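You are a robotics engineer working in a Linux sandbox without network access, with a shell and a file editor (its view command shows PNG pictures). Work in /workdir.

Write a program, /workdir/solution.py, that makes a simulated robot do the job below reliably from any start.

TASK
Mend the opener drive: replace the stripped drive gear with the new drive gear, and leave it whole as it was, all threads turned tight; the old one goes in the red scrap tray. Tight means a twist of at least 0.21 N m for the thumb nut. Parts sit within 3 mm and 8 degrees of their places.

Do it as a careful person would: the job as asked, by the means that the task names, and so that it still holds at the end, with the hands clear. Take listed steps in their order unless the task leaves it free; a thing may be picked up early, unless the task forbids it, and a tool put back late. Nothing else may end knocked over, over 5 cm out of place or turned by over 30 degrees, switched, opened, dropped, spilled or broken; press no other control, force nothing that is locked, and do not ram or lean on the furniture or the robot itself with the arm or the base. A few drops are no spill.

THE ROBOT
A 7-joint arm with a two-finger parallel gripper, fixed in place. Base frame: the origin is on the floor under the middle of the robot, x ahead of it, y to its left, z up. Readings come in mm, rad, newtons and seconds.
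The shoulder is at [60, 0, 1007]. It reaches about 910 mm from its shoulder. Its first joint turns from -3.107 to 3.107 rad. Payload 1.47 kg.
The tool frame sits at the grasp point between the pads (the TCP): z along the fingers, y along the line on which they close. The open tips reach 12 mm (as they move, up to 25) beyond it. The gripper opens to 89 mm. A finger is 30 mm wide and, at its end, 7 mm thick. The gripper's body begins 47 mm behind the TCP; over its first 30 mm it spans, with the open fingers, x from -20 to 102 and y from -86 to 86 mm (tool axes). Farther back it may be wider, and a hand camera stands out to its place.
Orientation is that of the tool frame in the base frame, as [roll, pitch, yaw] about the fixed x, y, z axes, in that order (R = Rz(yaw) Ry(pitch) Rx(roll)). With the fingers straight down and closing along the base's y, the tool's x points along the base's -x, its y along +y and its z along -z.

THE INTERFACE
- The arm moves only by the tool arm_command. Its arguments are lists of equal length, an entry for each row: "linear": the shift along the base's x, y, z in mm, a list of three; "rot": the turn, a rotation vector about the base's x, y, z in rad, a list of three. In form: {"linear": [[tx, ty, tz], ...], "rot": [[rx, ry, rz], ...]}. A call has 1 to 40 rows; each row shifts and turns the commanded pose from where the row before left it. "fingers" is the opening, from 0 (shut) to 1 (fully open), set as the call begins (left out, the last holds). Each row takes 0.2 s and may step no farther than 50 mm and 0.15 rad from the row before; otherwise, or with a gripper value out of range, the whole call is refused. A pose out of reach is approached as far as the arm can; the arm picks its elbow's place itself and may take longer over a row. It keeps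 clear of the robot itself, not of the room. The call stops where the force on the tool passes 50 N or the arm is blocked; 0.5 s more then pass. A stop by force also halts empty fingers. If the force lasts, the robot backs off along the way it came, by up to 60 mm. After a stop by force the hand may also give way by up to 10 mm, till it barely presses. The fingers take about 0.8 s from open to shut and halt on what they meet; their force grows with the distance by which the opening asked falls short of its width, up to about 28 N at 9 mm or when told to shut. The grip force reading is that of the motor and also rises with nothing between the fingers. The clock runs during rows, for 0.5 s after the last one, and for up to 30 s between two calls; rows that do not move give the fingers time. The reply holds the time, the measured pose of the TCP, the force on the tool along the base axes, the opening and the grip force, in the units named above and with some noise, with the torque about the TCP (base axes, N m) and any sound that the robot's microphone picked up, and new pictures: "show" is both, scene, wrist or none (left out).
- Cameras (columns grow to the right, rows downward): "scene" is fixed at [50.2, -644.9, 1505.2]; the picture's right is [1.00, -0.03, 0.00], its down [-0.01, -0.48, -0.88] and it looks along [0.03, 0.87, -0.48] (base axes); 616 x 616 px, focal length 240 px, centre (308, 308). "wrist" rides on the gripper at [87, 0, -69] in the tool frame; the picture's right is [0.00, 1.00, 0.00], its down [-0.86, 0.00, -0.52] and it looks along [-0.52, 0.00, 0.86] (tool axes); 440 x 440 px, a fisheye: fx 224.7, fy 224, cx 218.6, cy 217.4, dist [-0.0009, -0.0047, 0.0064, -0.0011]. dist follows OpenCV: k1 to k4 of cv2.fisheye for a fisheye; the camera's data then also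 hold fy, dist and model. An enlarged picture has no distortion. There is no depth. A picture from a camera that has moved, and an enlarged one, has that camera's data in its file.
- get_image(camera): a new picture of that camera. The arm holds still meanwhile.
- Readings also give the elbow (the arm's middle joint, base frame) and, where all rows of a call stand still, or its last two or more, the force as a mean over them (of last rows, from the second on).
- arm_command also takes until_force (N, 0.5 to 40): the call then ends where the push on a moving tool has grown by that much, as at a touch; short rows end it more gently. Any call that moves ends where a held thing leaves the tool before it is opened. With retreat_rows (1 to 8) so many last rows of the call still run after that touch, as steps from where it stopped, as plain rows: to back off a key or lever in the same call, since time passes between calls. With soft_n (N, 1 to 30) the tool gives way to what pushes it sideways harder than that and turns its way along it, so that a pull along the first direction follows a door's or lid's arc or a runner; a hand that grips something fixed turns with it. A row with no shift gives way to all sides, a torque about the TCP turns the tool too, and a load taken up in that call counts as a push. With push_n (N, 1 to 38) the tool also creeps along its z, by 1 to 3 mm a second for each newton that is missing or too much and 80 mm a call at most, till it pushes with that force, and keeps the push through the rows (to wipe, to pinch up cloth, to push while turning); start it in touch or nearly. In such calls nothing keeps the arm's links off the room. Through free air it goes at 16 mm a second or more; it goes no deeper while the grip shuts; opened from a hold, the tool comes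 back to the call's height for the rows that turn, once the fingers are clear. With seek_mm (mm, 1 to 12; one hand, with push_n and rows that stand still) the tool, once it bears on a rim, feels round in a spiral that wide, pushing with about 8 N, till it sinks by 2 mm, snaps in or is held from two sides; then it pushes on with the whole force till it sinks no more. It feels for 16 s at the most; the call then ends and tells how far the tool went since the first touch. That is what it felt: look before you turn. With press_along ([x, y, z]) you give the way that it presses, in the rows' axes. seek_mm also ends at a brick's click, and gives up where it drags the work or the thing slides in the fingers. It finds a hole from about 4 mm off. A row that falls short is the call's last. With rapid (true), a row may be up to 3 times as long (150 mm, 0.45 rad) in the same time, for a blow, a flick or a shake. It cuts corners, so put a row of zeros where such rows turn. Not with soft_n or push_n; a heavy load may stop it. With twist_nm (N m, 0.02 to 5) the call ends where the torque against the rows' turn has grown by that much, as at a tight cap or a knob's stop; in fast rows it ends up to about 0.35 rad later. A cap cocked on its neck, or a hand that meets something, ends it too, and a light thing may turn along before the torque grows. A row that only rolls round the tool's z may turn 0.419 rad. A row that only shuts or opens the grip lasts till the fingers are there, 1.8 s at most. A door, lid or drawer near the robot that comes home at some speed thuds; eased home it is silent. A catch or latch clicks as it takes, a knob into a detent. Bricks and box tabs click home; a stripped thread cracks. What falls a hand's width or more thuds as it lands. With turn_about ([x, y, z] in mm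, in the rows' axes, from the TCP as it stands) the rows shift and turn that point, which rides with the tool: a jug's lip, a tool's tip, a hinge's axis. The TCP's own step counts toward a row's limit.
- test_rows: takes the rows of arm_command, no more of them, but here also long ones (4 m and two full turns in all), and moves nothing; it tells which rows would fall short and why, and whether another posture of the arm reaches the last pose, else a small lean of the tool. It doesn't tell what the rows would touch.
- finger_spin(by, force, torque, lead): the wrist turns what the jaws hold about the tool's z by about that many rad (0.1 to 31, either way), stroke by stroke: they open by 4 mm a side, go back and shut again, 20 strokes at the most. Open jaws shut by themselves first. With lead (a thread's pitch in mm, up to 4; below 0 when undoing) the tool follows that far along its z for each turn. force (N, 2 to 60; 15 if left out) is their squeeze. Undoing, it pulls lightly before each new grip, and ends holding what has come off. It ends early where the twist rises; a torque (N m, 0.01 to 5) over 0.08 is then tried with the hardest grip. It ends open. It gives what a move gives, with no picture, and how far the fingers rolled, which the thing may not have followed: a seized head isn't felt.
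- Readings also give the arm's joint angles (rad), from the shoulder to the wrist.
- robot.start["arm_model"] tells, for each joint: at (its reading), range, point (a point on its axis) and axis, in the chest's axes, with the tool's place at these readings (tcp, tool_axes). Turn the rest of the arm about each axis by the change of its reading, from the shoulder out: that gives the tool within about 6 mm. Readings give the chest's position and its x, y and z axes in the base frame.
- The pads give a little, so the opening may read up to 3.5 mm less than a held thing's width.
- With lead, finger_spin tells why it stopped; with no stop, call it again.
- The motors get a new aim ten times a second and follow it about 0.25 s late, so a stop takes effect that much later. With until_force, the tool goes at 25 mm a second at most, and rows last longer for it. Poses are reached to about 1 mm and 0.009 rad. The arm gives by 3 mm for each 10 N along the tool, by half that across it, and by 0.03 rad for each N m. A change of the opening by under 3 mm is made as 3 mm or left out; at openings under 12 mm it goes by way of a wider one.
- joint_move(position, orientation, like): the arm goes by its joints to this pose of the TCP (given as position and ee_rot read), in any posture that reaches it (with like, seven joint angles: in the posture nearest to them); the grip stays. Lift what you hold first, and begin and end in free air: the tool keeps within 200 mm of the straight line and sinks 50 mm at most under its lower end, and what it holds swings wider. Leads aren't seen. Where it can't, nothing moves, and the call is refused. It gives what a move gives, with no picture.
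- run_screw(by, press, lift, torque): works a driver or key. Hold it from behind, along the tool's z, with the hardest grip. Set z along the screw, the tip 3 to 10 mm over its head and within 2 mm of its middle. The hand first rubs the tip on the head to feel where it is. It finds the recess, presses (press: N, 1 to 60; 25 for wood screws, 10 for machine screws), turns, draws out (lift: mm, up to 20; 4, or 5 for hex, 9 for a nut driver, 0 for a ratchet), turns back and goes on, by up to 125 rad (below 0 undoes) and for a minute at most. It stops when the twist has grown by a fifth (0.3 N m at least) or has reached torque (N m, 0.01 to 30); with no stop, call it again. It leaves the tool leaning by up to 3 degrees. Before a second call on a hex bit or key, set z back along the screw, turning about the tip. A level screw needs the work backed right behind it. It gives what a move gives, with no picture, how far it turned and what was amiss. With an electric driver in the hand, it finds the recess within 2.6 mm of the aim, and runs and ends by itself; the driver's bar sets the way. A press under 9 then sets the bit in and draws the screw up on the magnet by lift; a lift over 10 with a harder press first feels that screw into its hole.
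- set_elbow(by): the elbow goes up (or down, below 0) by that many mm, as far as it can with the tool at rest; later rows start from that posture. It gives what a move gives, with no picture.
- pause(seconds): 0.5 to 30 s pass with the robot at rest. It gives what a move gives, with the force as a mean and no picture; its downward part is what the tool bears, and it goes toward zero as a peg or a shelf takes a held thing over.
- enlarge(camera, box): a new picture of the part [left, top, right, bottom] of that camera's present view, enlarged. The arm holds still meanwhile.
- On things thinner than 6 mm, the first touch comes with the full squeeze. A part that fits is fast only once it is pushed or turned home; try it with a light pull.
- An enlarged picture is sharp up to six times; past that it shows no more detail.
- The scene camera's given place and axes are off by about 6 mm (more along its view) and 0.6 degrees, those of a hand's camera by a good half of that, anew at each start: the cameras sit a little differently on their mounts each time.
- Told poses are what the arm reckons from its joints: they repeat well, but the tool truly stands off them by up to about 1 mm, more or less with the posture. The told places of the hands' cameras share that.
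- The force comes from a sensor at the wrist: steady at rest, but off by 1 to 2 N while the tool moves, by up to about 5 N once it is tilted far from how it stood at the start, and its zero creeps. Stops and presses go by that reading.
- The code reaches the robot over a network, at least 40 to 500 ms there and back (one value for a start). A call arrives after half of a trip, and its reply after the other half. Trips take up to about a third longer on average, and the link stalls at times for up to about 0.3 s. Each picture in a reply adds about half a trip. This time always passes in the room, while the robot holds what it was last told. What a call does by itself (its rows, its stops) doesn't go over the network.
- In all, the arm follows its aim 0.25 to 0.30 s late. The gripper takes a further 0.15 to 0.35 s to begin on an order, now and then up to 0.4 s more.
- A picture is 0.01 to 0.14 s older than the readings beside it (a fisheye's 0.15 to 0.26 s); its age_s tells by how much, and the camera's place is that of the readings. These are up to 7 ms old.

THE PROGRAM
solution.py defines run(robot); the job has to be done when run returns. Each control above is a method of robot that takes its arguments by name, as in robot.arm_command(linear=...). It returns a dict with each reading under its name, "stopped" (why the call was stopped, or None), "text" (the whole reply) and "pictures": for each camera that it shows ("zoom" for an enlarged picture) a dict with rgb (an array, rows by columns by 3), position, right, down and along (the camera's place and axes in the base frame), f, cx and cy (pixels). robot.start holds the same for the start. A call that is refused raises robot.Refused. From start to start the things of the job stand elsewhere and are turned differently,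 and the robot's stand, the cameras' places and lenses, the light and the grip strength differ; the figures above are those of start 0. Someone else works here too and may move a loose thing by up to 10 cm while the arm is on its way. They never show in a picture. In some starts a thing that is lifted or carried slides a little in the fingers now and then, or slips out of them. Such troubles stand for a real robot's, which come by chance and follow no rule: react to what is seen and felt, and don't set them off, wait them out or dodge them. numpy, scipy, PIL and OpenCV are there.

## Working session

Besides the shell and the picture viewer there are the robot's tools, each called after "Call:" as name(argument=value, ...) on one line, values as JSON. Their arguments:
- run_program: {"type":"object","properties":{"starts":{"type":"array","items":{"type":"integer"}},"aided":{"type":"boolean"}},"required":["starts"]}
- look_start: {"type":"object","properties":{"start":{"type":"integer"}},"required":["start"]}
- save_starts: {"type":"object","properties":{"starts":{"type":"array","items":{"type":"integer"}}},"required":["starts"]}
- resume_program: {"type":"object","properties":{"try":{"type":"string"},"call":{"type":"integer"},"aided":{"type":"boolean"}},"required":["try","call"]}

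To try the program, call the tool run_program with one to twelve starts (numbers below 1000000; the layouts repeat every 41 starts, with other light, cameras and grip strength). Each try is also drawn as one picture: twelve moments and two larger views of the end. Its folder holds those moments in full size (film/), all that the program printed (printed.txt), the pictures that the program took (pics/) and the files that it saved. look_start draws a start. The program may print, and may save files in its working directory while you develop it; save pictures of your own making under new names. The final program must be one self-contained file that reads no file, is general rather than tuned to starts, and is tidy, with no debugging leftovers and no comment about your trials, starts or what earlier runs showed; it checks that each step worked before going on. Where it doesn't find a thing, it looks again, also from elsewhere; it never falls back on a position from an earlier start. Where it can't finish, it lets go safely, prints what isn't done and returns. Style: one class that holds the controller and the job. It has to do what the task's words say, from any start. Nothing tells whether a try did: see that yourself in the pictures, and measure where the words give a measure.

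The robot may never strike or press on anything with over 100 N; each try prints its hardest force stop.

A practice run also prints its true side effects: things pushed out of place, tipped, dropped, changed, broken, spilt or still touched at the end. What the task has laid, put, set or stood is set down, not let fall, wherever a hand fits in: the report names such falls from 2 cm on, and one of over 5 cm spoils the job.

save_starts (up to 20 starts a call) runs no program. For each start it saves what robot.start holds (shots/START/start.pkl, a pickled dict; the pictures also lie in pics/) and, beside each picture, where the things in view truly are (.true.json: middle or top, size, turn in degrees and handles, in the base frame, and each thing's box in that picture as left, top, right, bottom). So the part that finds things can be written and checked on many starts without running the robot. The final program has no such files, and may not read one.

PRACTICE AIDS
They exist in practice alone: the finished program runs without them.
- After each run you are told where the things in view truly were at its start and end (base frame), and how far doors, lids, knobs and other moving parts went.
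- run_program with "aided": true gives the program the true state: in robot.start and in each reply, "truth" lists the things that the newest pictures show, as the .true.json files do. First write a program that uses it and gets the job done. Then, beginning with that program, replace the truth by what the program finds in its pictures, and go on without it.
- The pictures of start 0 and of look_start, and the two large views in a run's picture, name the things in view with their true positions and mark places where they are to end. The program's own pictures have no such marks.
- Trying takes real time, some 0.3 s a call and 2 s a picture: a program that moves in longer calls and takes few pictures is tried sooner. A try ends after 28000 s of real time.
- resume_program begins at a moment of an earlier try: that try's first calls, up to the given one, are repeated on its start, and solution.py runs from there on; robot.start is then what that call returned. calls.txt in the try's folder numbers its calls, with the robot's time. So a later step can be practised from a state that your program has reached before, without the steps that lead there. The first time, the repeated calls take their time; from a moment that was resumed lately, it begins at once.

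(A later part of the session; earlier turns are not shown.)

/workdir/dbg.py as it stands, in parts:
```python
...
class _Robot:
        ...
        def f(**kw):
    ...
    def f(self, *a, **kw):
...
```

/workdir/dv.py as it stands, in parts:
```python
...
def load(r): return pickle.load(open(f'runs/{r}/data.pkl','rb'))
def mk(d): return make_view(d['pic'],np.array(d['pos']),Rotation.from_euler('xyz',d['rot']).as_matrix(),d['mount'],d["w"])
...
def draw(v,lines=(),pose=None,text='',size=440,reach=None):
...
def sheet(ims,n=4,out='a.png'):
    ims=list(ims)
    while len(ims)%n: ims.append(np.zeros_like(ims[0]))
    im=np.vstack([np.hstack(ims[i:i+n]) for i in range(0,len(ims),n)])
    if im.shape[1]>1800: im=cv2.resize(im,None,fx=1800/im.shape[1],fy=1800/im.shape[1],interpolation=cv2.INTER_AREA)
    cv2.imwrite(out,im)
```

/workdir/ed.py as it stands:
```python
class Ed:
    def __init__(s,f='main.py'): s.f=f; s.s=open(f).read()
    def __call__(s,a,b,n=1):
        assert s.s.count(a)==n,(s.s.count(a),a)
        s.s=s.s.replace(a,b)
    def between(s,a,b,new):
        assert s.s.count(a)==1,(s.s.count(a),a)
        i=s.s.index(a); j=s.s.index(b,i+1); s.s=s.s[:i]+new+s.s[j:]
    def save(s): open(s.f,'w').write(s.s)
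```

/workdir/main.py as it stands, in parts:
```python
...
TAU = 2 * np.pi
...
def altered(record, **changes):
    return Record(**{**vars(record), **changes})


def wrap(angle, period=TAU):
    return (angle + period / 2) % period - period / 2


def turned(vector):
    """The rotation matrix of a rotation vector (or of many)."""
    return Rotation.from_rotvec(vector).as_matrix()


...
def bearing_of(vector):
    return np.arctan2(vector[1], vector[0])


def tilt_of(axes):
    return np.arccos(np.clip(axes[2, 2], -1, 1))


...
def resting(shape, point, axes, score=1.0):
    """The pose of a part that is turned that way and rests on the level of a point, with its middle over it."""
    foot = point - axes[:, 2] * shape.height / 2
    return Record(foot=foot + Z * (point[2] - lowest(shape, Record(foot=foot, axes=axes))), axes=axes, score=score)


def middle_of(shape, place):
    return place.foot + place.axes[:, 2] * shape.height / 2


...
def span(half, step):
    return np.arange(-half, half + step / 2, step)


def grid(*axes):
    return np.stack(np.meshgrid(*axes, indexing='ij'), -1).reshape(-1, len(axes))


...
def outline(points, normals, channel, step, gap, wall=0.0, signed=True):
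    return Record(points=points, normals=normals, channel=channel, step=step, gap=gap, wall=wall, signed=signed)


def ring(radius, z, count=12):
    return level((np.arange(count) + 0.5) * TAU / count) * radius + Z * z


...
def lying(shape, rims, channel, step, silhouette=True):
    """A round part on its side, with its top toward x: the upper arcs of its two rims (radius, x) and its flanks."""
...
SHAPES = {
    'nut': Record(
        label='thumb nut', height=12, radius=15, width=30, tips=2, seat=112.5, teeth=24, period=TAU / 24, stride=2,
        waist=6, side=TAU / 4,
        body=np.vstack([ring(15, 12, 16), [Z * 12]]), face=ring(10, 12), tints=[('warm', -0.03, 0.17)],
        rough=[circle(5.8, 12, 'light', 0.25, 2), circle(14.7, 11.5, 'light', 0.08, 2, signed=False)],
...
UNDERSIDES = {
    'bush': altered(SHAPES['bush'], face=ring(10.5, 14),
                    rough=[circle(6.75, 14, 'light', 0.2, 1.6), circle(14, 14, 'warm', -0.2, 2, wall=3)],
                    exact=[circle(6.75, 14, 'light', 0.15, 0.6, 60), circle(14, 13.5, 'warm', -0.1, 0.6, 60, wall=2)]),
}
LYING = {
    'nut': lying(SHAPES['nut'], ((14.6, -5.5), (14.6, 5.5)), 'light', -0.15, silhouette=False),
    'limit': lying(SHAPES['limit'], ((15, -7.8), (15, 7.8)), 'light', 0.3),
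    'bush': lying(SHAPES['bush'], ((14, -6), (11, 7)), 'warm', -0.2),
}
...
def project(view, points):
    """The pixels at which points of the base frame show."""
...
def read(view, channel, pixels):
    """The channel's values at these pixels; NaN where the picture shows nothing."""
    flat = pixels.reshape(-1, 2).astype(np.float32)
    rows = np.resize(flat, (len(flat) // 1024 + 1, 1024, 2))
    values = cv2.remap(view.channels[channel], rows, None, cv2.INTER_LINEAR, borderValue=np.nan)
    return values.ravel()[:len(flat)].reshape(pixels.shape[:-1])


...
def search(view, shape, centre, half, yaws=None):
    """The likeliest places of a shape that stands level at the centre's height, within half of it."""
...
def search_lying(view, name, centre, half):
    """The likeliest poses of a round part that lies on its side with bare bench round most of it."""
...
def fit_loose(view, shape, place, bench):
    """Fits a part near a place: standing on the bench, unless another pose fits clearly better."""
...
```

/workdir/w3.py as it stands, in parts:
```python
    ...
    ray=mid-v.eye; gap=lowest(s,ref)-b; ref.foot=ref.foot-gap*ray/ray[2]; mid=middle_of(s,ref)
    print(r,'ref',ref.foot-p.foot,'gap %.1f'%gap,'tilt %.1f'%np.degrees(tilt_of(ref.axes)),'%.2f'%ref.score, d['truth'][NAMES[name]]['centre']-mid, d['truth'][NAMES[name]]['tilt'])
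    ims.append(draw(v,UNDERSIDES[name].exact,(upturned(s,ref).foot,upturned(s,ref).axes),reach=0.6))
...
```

View /workdir/a.png

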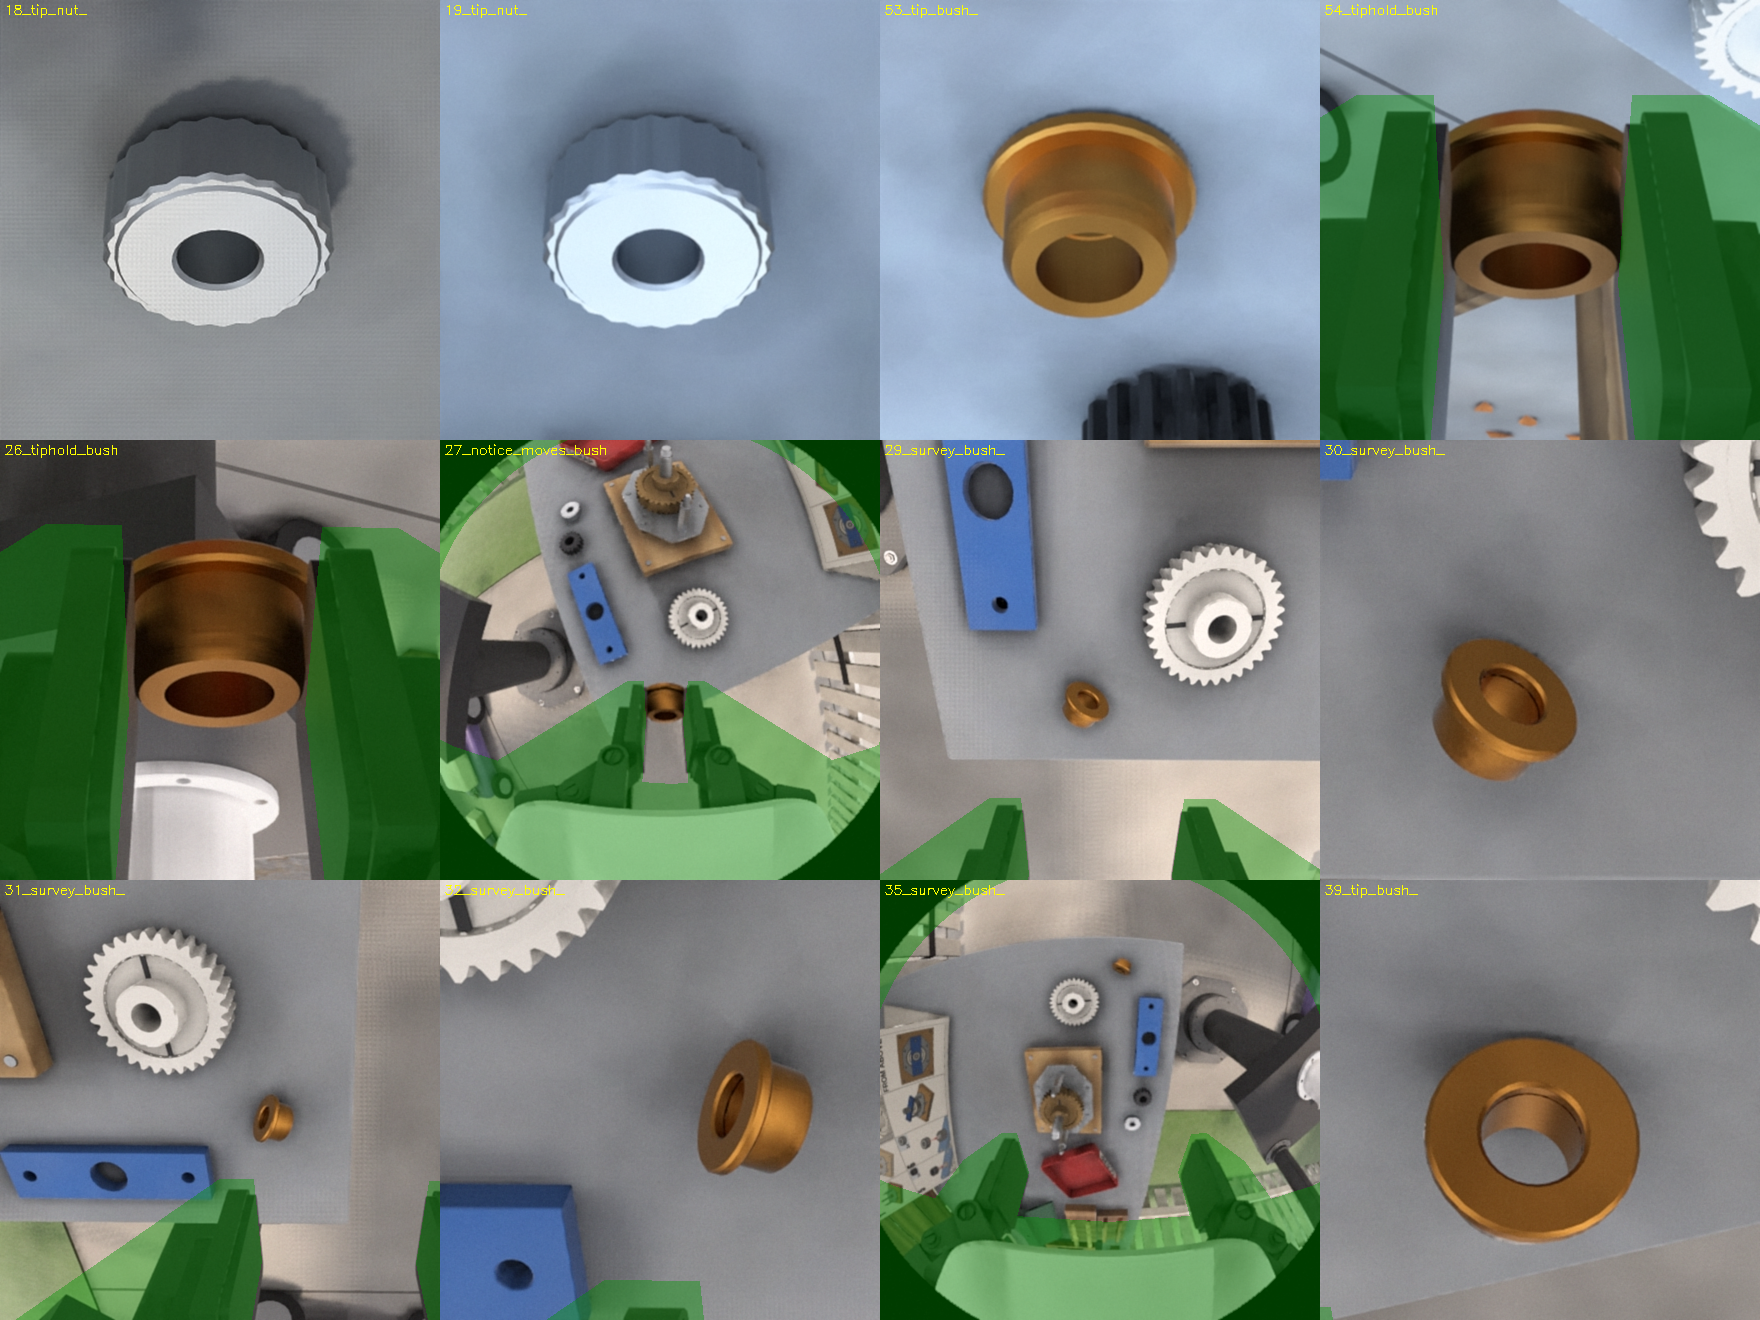

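```bash
cd /workdir; sed -i "s/, d\['truth'\]\[NAMES\[name\]\]\['centre'\]-mid, d\['truth'\]\[NAMES\[name\]\]\['tilt'\])/)/" w3.py; python w3.py
```

```text
024_start42 ref [-5.78 -9.1  -0.02] gap 18.1 tilt 104.8 -0.03
   56_survey_bush_ 110 0.51([31.   3.4 -0.2],-171°) 0.10([43.8 -0.1 -0.2],-111°)
   57_survey_bush_ 12 0.04([ 6.6  5.1 -0.2],-66°) 0.01([-21.1   7.8  -0.2],2°)
   58_survey_bush_ 110 0.69([28.6 -2.9 -0.2],129°) 0.08([ 6.1 -9.3 -0.2],-36°)
   59_survey_bush_ 12 0.10([ 3.7 -0.6 -0.2],-66°) 0.01([-13.3   8.9  -0.2],13°)
   60_survey_bush_ 110 0.34([29.8 16.6 -0.2],-111°) 0.22([36.2 -8.6 -0.2],144°)
   61_survey_bush_ 12 0.06([ 2.6  1.1 -0.2],75°) 0.01([-14.9  -3.6  -0.2],2°)
   62_survey_bush_ 200 0.46([28.6  1.1 -0.2],144°)
   63_survey_bush_ 12 0.01([ 1.9 -1.4 -0.2],-66°) 0.01([-17.3   9.7  -0.2],-66°)
   64_survey_bush_ 200 0.24([13.7 -7.7 -0.2],69°) 0.16([ 28.3 -11.   -0.2],69°)
   65_survey_bush_ 12 0.12([ 3.6  4.5 -0.2],-83°) 0.00([-21.    9.4  -0.2],7°)
   66_tip_bush_ 12 0.18([ 4.3 -5.8 -0.2],92°)
024_start43 ref [ 1.48 -4.33  0.43] gap 20.5 tilt 106.9 0.16
   29_survey_bush_ 110 0.77([14.  -8.2 -0.5],169°) 0.02([-26.1  46.3  -0.5],-26°)
   30_survey_bush_ 12 0.78([13.2 -8.8 -0.5],169°) 0.05([-10.2 -12.7  -0.5],79°)
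   31_survey_bush_ 110 0.66([  9.6 -13.3  -0.5],109°) 0.08([-101.1   45.    -0.5],124°)
   32_survey_bush_ 12 0.72([15.5 -5.4 -0.5],-157°) 0.14([ 4.8  8.6 -0.5],-16°)
   33_survey_bush_ 110 0.81([ 3.9 -5.  -0.5],-41°) 0.02([-31.2  43.9  -0.5],-56°)
   34_survey_bush_ 12 0.81([ 3.7 -3.9 -0.5],-44°)
   35_survey_bush_ 200 0.58([ 3.9 -5.  -0.5],-41°) 0.08([-194.5   58.3   -0.5],94°)
   36_survey_bush_ 12 0.68([ 3.1 -8.7 -0.5],18°)
   37_survey_bush_ 200 0.48([ 1.1 -3.1 -0.5],-56°) 0.15([-8.8 -1.4 -0.5],-101°)
   38_survey_bush_ 12 0.81([ 3.4 -2.1 -0.5],-33°) 0.27([-4.2  0.6 -0.5],-101°)
   39_tip_bush_ 12 0.72([ 2.3 -4.1 -0.5],-33°)
024_start55 ref [-1.21 -7.3  -0.02] gap 21.5 tilt 96.4 0.16
   58_survey_bush_ 110 0.75([ 9.4 11.5 -0.1],-115°) 0.02([-109.4  -55.1   -0.1],65°)
   59_survey_bush_ 12 0.74([ 9.2 12.5 -0.1],-114°) 0.05([-8.5  1.4 -0.1],-46°)
   60_survey_bush_ 110 0.73([ 4.9  3.4 -0.1],50°) 0.13([29.8 -0.  -0.1],-130°)
   61_survey_bush_ 12 0.77([ 6.   2.5 -0.1],50°) 0.06([ 2.  21.7 -0.1],-119°)
   62_survey_bush_ 110 0.71([ 3.7  4.7 -0.1],35°) 0.06([-89.8 -47.1  -0.1],-100°)
   63_survey_bush_ 12 0.73([ 5.1  3.5 -0.1],38°)
   64_survey_bush_ 200 0.61([ 3.7  4.7 -0.1],35°) 0.09([-138.   -31.2   -0.1],95°)
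   65_survey_bush_ 12 0.62([14.   8.6 -0.1],-170°)
   66_survey_bush_ 200 0.50([ 1.   1.5 -0.1],35°) 0.15([  3.7 -11.7  -0.1],140°)
   67_survey_bush_ 12 0.90([ 2.4  3.7 -0.1],44°) 0.27([-3.5 -2.7 -0.1],-29°)
   68_tip_bush_ 12 0.75([ 1.7  3.8 -0.1],33°)
024_start57 ref [-0.51 -1.12 -0.46] gap 1.4 tilt 82.8 0.00
   27_survey_bush_ 110 0.74([14.1 -3.   0.4],61°) 0.06([0.1 3.  0.4],-59°)
   28_survey_bush_ 12 0.80([20.8  4.9  0.4],-149°) 0.05([  5.9 -15.    0.4],115°)
   29_survey_bush_ 110 0.74([20.7  8.8  0.4],-119°) 0.07([-100.8  -47.1    0.4],-164°)
   30_survey_bush_ 12 0.70([20.3  9.   0.4],-116°) 0.08([13.2 17.6  0.4],-144°)
   31_survey_bush_ 110 0.74([10.6  2.8  0.4],1°) 0.09([-101.5  -53.5    0.4],166°)
   32_survey_bush_ 12 0.80([11.1  0.4  0.4],3°)
   33_survey_bush_ 200 0.69([10.6  2.8  0.4],1°) 0.09([-119.2 -166.8    0.4],-74°)
   34_survey_bush_ 12 0.80([10.5  3.   0.4],-9°)
   35_survey_bush_ 200 0.48([17.8 -6.9  0.4],136°) 0.07([-155.3  -84.3    0.4],-59°)
   36_survey_bush_ 12 0.69([16.9  7.9  0.4],-99°) 0.18([  6.8 -15.3   0.4],126°)
   37_tip_bush_ 12 0.73([9.2 2.2 0.4],-9°)
024_start59 ref [-3.29 -3.1   2.17] gap -16.0 tilt 118.2 -0.00
   28_survey_bush_ 110 0.66([ 42.  -13.9  -2.2],154°) 0.09([-45.1  58.2  -2.2],109°)
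   29_survey_bush_ 12 0.01([ 2.3  8.3 -2.2],26°) 0.01([ 5.7 -5.2 -2.2],145°)
   30_survey_bush_ 110 0.71([35.5 -4.2 -2.2],-86°) 0.10([44.7  4.7 -2.2],-176°)
   31_survey_bush_ 12 
   32_survey_bush_ 110 0.30([ 35.6 -11.1  -2.2],-56°) 0.19([24.5 -0.9 -2.2],-41°)
   33_survey_bush_ 12 
   34_survey_bush_ 200 0.32([ 25.9 -22.4  -2.2],49°) 0.30([41.3  4.4 -2.2],-116°)
   35_survey_bush_ 12 
   36_survey_bush_ 200 0.38([35.6 -7.5 -2.2],-146°) 0.07([-38.3  53.2  -2.2],4°)
   37_survey_bush_ 12 0.06([ 10.8 -12.6  -2.2],66°)
   38_tip_bush_ 12 0.16([15.5  4.  -2.2],-109°)
```

```bash
cd /workdir; python - <<'E'
from ed import Ed
rep=Ed()
rep.between("def lying(shape","def drive_gear",'''def lying(shape, radii, channel, step, silhouette=True):
    """A round part on its side, about its middle and with its top toward x: the upper arcs of its two rims, and
    its flanks. The radii are spread evenly from its foot to its top."""
    angles = span(1.0, 0.25) * (1.0 if silhouette else 0.7)
    profile, lines = np.c_[np.linspace(-0.48, 0.48, len(radii)) * shape.height, radii], []
    for x, radius in profile[[0, -1]]:
        arc = X * x + radius * (np.outer(np.sin(angles), Y) + np.outer(np.cos(angles), Z))
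        lines.append(outline(arc, np.sign(arc * X), channel, step, 1.2, wall=2 * arc[:, 2:] * silhouette))
    flanks = np.array([(x, side * radius, 0) for x, radius in profile[1:-1] for side in (-1, 1)])
    lines.append(outline(flanks, np.sign(flanks * Y), channel, step, 1.2, signed=silhouette))
    return altered(shape, rough=lines, face=grid((-2, 2), (-4, 4), [min(radii) - 0.5]))


''')
rep.between("LYING = {","STACK = ","""LYING = {
    'nut': lying(SHAPES['nut'], [14.6] * 7, 'light', -0.15, silhouette=False),
    'limit': lying(SHAPES['limit'], [15] * 7, 'light', 0.3),
    'bush': lying(SHAPES['bush'], [13.8, 14] + [11] * 6 + [10.3], 'warm', -0.25),
}
""")
rep("half, yaws=None)","half, turns=None)")
rep("""    if yaws is None:
        yaws = np.arange(0, shape.period, 0.1) if large else [0.0]
    turns = turned(np.outer(yaws, Z))
""","""    if turns is None:
        turns = turned(np.outer(np.arange(0, shape.period, 0.1) if large else [0.0], Z))
""")
rep.between("    stride, step = (3","def find_edges",'''    stride, step = (2.5, TAU / 24) if half > 20 else (0.7, TAU / 72)
    middle = middle_of(shape, resting(shape, centre, turned(Y * shape.side)))
    turns = turned(np.outer(np.arange(0, TAU, step), Z)) @ turned(Y * (shape.side - TAU / 4))
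    for found in search(view, altered(LYING[name], stride=stride), middle, half, turns):
        below = np.append(found.foot[:2], centre[2])
        around = read(view, 'light', project(view, below + ring(2 * shape.radius, 0, 24)))
        if np.isfinite(around).any() and np.mean(np.abs(around - np.nanmedian(around)) < 0.15) > 0.5:
            places.append(resting(shape, below, found.axes @ turned(Y * TAU / 4), found.score))
    return places


''')
rep.save()
E
cat > w3.py <<'E'
from dv import *
ims=[]
for r in ('024_start42','024_start43','024_start55','024_start57','024_start59'):
    D=load(r); name='bush'; s=SHAPES[name]
    ks=[k for k,d in enumerate(D) if 'survey_'+name in d['tag']][:10]; ks.append(ks[-1]+1)
    d=D[ks[-1]]; p=d['places'][name]; b=d['origin'][2]
    ref=max((search_lying(mk(D[k]),name,np.append(middle_of(s,p)[:2],b),110)[0] for k in ks[0:5:2]),key=lambda q:q.score)
    print(r,ref.foot-p.foot)
    for k in ks:
        d=D[k]; v=mk(d)
        wide=d['pic'].get('model')=='fisheye'; half=200 if wide else 110 if (k-ks[0]) in (0,2,4) else 12
        t=time.time(); f=search_lying(v,name,np.append(middle_of(s,ref)[:2],b),half)
        print('  ',d['tag'],half,' '.join('%.2f(%s,%.0f°)'%(q.score,((middle_of(s,q)-middle_of(s,ref))@turned(Z*bearing_of(ref.axes[:,2]))).round(1)[:2],np.degrees(wrap(bearing_of(q.axes[:,2])-bearing_of(ref.axes[:,2])))) for q in f[:2]),'%.1fs'%(time.time()-t))
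        if f and (k-ks[0]) in (2,3,5,10): ims.append(draw(v,LYING[name].rough,(middle_of(s,f[0]),f[0].axes@turned(-Y*TAU/4)),text=d['tag']))
sheet(ims,5)
E
python w3.py
```

```text
024_start42 [ -9.23 -34.63  -0.18]
   56_survey_bush_ 110 0.31([-3.4  0.9],120°) 0.07([-1.  16.7],0°) 0.3s
   57_survey_bush_ 12 0.42([0.5 2. ],95°) 0.08([-13.5   1.2],-110°) 0.2s
   58_survey_bush_ 110 0.47([0. 0.],0°) 0.09([-13.   -7.5],120°) 0.2s
   59_survey_bush_ 12 0.56([-0.2 -0.8],5°) 0.2s
   60_survey_bush_ 110 0.15([-10.9  13.9],30°) 0.11([ 3.4 -0.9],-60°) 0.3s
   61_survey_bush_ 12 0.13([-4.7 -4.2],-140°) 0.1s
   62_survey_bush_ 200 0.37([0. 0.],45°) 0.05([-14.6   0.2],-75°) 0.1s
   63_survey_bush_ 12 0.39([-1.4  2.6],70°) 0.12([12.5 -3.2],85°) 0.2s
   64_survey_bush_ 200 0.22([ 2.5 -4.3],-90°) 0.09([-5.   8.7],30°) 1.0s
   65_survey_bush_ 12 0.62([-0.4 -3.3],-70°) 0.09([-6.8  9.1],45°) 0.3s
   66_tip_bush_ 12 0.62([-0.3 -4.9],-110°) 0.07([-12.    2.9],-135°) 0.2s
024_start43 [ 3.37 -9.7  -0.09]
   29_survey_bush_ 110 0.68([0. 0.],-15°) 0.11([-12.2  -7.1],-45°) 0.1s
   30_survey_bush_ 12 0.73([-0.1 -0.8],0°) 0.2s
   31_survey_bush_ 110 0.61([0. 0.],0°) 0.06([-7.1 12.2],30°) 0.0s
   32_survey_bush_ 12 0.72([ 0.4 -1.7],0°) 0.13([-10.2   7.7],45°) 0.2s
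   33_survey_bush_ 110 0.73([0. 0.],0°) 0.01([-99.8  52.6],-75°) 0.0s
   34_survey_bush_ 12 0.84([-0.3 -1.5],0°) 0.1s
   35_survey_bush_ 200 0.52([0. 0.],0°) 0.06([-129.7  -30. ],30°) 0.1s
   36_survey_bush_ 12 0.83([-0.3 -1.5],0°) 0.2s
   37_survey_bush_ 200 0.41([-3.1 -1.8],-165°) 0.14([-15.3  -8.8],-75°) 0.2s
   38_survey_bush_ 12 0.65([-3.9 -1.2],-150°) 0.2s
   39_tip_bush_ 12 0.50([-0.3 -1.5],-15°) 0.1s
024_start55 [  4.2  -10.39  -0.1 ]
   58_survey_bush_ 110 0.62([0. 0.],0°) 0.11([-13.7  -3.7],75°) 0.0s
   59_survey_bush_ 12 0.75([ 0.3 -1.1],-5°) 0.10([-13.8  -0.2],-70°) 0.2s
   60_survey_bush_ 110 0.48([-1.2 -2.2],15°) 0.08([  6.7 -18.3],-150°) 0.1s
   61_survey_bush_ 12 0.72([ 0.2 -2.7],5°) 0.09([ 2.  11.7],145°) 0.2s
   62_survey_bush_ 110 0.61([0. 0.],0°) 0.05([-116.3    3.6],-30°) 0.1s
   63_survey_bush_ 12 0.85([ 0.3 -1.1],5°) 0.1s
   64_survey_bush_ 200 0.49([0. 0.],15°) 0.06([-121.5    9.5],45°) 0.3s
   65_survey_bush_ 12 0.85([ 0.3 -1.1],5°) 0.2s
   66_survey_bush_ 200 0.34([-3.4 -0.9],-165°) 0.11([-17.1  -4.6],-75°) 0.1s
   67_survey_bush_ 12 0.56([ 0.3 -1.1],15°) 0.13([-13.8  -0.2],110°) 0.2s
   68_tip_bush_ 12 0.48([ 0.3 -1.1],5°) 0.1s
024_start57 [  3.35 -12.21  -0.09]
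   27_survey_bush_ 110 0.64([0. 0.],0°) 0.08([-12.2  -7.1],-60°) 0.0s
   28_survey_bush_ 12 0.74([-0.4  0.7],0°) 0.2s
   29_survey_bush_ 110 0.61([0. 0.],15°) 0.07([-7.1 12.2],30°) 0.0s
   30_survey_bush_ 12 0.73([-1.3  0.2],0°) 0.2s
   31_survey_bush_ 110 0.74([0. 0.],0°) 0.02([  6.5 -82. ],75°) 0.0s
   32_survey_bush_ 12 0.85([-0.6  0.1],0°) 0.1s
   33_survey_bush_ 200 0.53([0.6 2.4],0°) 0.05([-131.5 -171.8],90°) 0.1s
   34_survey_bush_ 12 0.85([-1.1  0.9],0°) 0.1s
   35_survey_bush_ 200 0.43([-3.1 -1.8],-165°) 0.11([-15.3  -8.8],-75°) 0.1s
   36_survey_bush_ 12 0.65([-4.3 -0.4],-155°) 0.2s
   37_tip_bush_ 12 0.48([-0.8 -0.6],5°) 0.1s
024_start59 [-11.73 -39.63  -0.01]
   28_survey_bush_ 110 0.49([-3.4  0.9],135°) 0.09([  6.3 -10.8],-150°) 0.1s
   29_survey_bush_ 12 0.53([-0.1  1.7],85°) 0.05([  0.8 -12.4],-10°) 0.2s
   30_survey_bush_ 110 0.52([0. 0.],0°) 0.12([-13.   -7.5],120°) 0.1s
   31_survey_bush_ 12  0.1s
   32_survey_bush_ 110 0.05([ -20.9 -118.9],-90°) 0.05([-9.   0.6],-150°) 0.1s
   33_survey_bush_ 12  0.1s
   34_survey_bush_ 200 0.30([-1.3  2.2],60°) 0.05([ -4.9 -11.5],0°) 0.3s
   35_survey_bush_ 12 0.29([-0.9  4.5],75°) 0.05([ -7.1 -11.3],65°) 0.1s
   36_survey_bush_ 200 0.40([ 1.3 -2.2],-75°) 0.03([-30.6 -87. ],105°) 0.4s
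   37_survey_bush_ 12 0.64([-0.1 -2.4],-70°) 0.2s
   38_tip_bush_ 12 0.56([-0.3 -4.9],-70°) 0.1s
```

View /workdir/a.png

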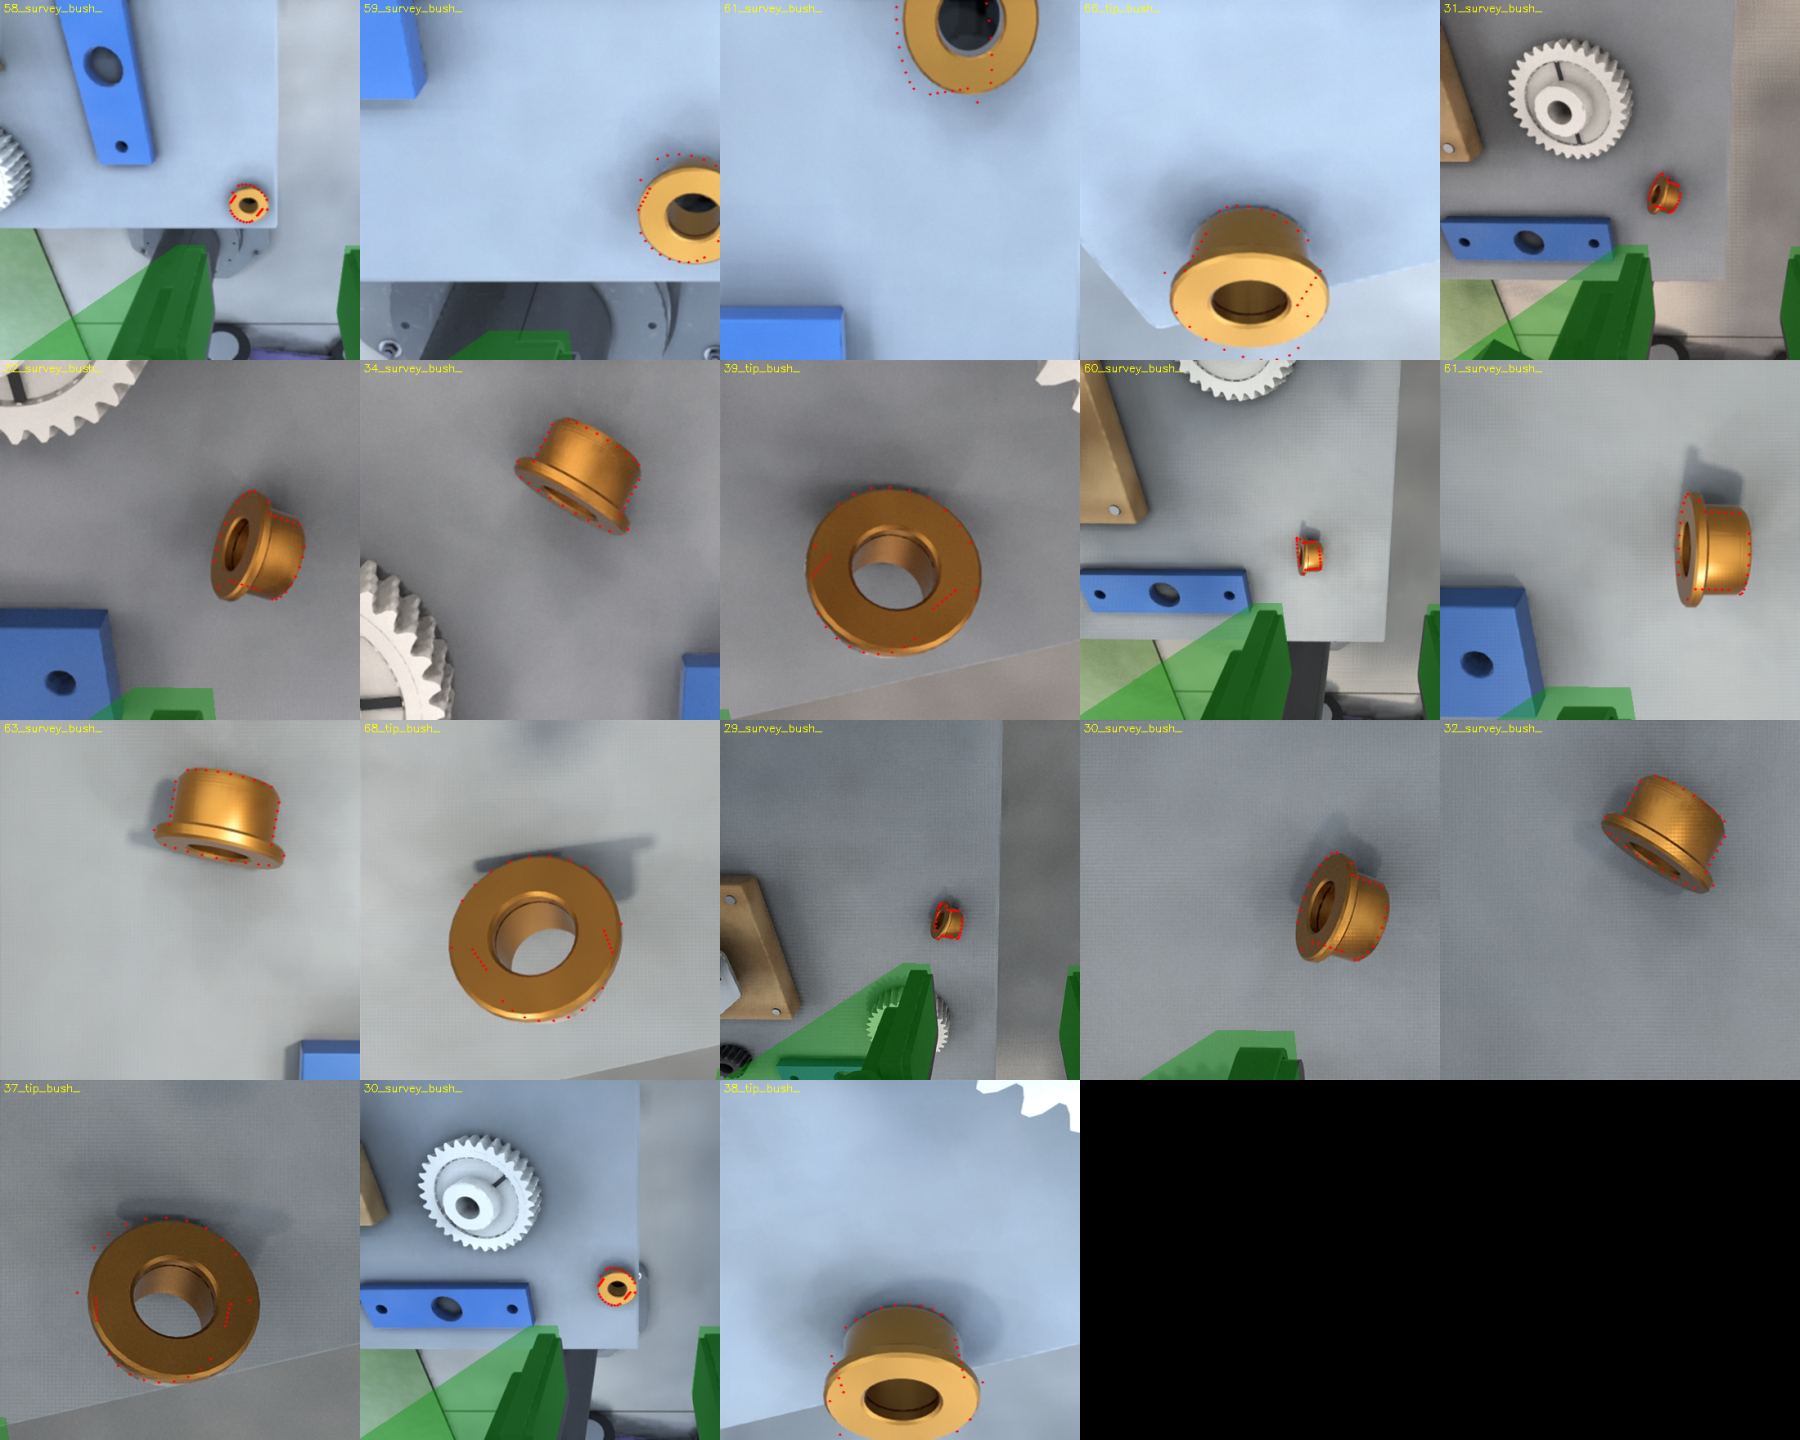

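```bash
cd /workdir; cat > w4.py <<'E'
from dv import *
ims=[]
for r in ('024_start42','024_start59'):
    D=load(r); name='bush'; s=SHAPES[name]; U=UNDERSIDES[name]
    ks=[k for k,d in enumerate(D) if 'survey_'+name in d['tag']][:10]; ks.append(ks[-1]+1)
    d=D[ks[-1]]; p=d['places'][name]; b=d['origin'][2]; c=np.append(middle_of(s,p)[:2],b)
    ref=search(mk(D[ks[0]]),U,c,110)[0]
    for k in ks:
        d=D[k]; v=mk(d)
        wide=d['pic'].get('model')=='fisheye'; half=200 if wide else 110 if (k-ks[0]) in (0,2,4) else 12
        f=search(v,U,ref.foot,half); g=search(v,s,ref.foot,half)
        print('  ',d['tag'],half,' '.join('%.2f(%s)'%(q.score,(q.foot-ref.foot).round(1)[:2]) for q in f[:2]),'| upright',' '.join('%.2f(%s)'%(q.score,(q.foot-ref.foot).round(1)[:2]) for q in g[:1]))
        if not wide:
            a=fit_loose(v,U,ref,b); e=fit_loose(v,s,ref,b); print('       under %.2f'%a.score,a.foot-ref.foot,'%.0f'%np.degrees(tilt_of(a.axes)),' top %.2f'%e.score,e.foot-ref.foot,'%.0f'%np.degrees(tilt_of(e.axes)))
            if half==12: ims.append(draw(v,U.exact,(a.foot,a.axes),reach=0.6,text=d['tag']))
sheet(ims,6)
E
python w4.py
```

```text
   56_survey_bush_ 110 0.64([ 1.  -0.5]) 0.03([-14.  -12.5]) | upright 0.54([1. 1.])
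       under 0.82 [ 0.32 -0.76  0.01] 0  top 0.13 [ 0.36 -0.88 -0.  ] 0
   57_survey_bush_ 12 0.64([0. 0.]) | upright 0.47([1.5 0. ])
       under 0.82 [ 0.47 -1.05 -0.02] 0  top 0.15 [ 0.47 -0.8   0.01] 0
   58_survey_bush_ 110 0.91([ 1.  -0.5]) 0.08([19.  -0.5]) | upright 0.72([ 2.5 -2. ])
       under 0.81 [ 0.48 -0.29 -0.01] 0  top 0.19 [ 0.57 -0.25 -0.01] 0
   59_survey_bush_ 12 0.75([0.  1.5]) | upright 0.50([1.5 1.5])
       under 0.83 [ 0.49 -0.51 -0.01] 0  top 0.27 [ 0.64 -0.47 -0.01] 0
   60_survey_bush_ 110 0.96([ 1.  -0.5]) 0.08([-8.  14.5]) | upright 0.57([-0.5  1. ])
       under 0.73 [ 1.41 -1.68 -0.57] 7  top 0.26 [  3.47  -2.65 -18.57] 17
   61_survey_bush_ 12 0.01([ 1.5 12. ]) | upright 0.42([1.5 3. ])
       under 0.76 [ 0.68 -0.26 -0.01] 0  top 0.21 [ 1.22 -1.55 -0.01] 0
   62_survey_bush_ 200 0.74([ 2.5 -0.5]) 0.23([ 28.  200.5]) | upright 0.70([4. 1.])
   63_survey_bush_ 12 0.94([1.5 0. ]) 0.01([-12.   6.]) | upright 0.61([3. 0.])
       under 0.76 [ 1.38  0.34 -0.01] 0  top 0.14 [1.48 0.47 0.  ] 0
   64_survey_bush_ 200 0.33([-2. -2.]) 0.23([ 26.5 181. ]) | upright 0.47([ 25. 181.])
   65_survey_bush_ 12 0.68([0. 0.]) | upright 0.60([1.5 1.5])
       under 0.79 [ 0.78 -0.82 -0.01] 0  top 0.25 [ 0.92 -0.46 -0.01] 0
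   66_tip_bush_ 12 0.76([ 0.  -1.5]) | upright 0.57([0.  1.5])
       under 0.77 [ 0.07 -0.59 -0.04] 0  top 0.26 [ 0.2  -0.28 -0.02] 0
   28_survey_bush_ 110 0.92([-0.5 -0.5]) 0.37([73.  77.5]) | upright 0.75([-0.5  2.5])
       under 0.91 [-0.27 -0.21 -0.01] 0  top 0.14 [-0.33 -0.18 -0.01] 0
   29_survey_bush_ 12 0.79([0. 0.]) | upright 0.60([0.  1.5])
       under 0.69 [-0.11 -0.08 -0.01] 0  top 0.15 [-0.03  0.1   0.  ] 0
   30_survey_bush_ 110 0.96([-0.5 -0.5]) 0.23([59.5 94. ]) | upright 0.75([ 1.  -0.5])
       under 0.92 [-0.7   0.08 -0.01] 0  top 0.25 [-0.66  0.11 -0.01] 0
   31_survey_bush_ 12  | upright 0.40([0.  4.5])
       under 1.02 [-12.04   1.47 -15.61] 8  top 0.24 [-0.39  0.03 -0.  ] 0
   32_survey_bush_ 110 0.98([-0.5 -0.5]) 0.35([74.5 94. ]) | upright 0.63([1. 1.])
       under 0.72 [-0.3   0.2  -0.01] 0  top 0.30 [ 0.8  -0.52 -3.38] 3
   33_survey_bush_ 12  | upright 
       under 0.71 [-2.46  2.47  4.15] 17  top 0.51 [-0.52 -0.11 12.95] 1
   34_survey_bush_ 200 0.77([ 1.  -0.5]) 0.29([70. 85.]) | upright 0.77([ 2.5 -0.5])
   35_survey_bush_ 12 0.97([0. 0.]) | upright 0.62([1.5 1.5])
       under 0.73 [-4.33 -0.98  0.74] 20  top 0.18 [ 2.43  0.19 19.42] 13
   36_survey_bush_ 200 0.41([-0.5  2.5]) 0.27([68.5 64. ]) | upright 0.63([-0.5  2.5])
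   37_survey_bush_ 12 0.87([0. 0.]) | upright 0.71([1.5 0. ])
       under 0.68 [-0.3  -1.09 -0.01] 0  top 0.23 [-0.2  -0.74 -0.01] 0
   38_tip_bush_ 12 0.80([ 0.  -1.5]) | upright 0.60([0.  1.5])
       under 0.80 [-0.49 -0.35 -0.04] 0  top 0.25 [-0.42 -0.19 -0.01] 0
```

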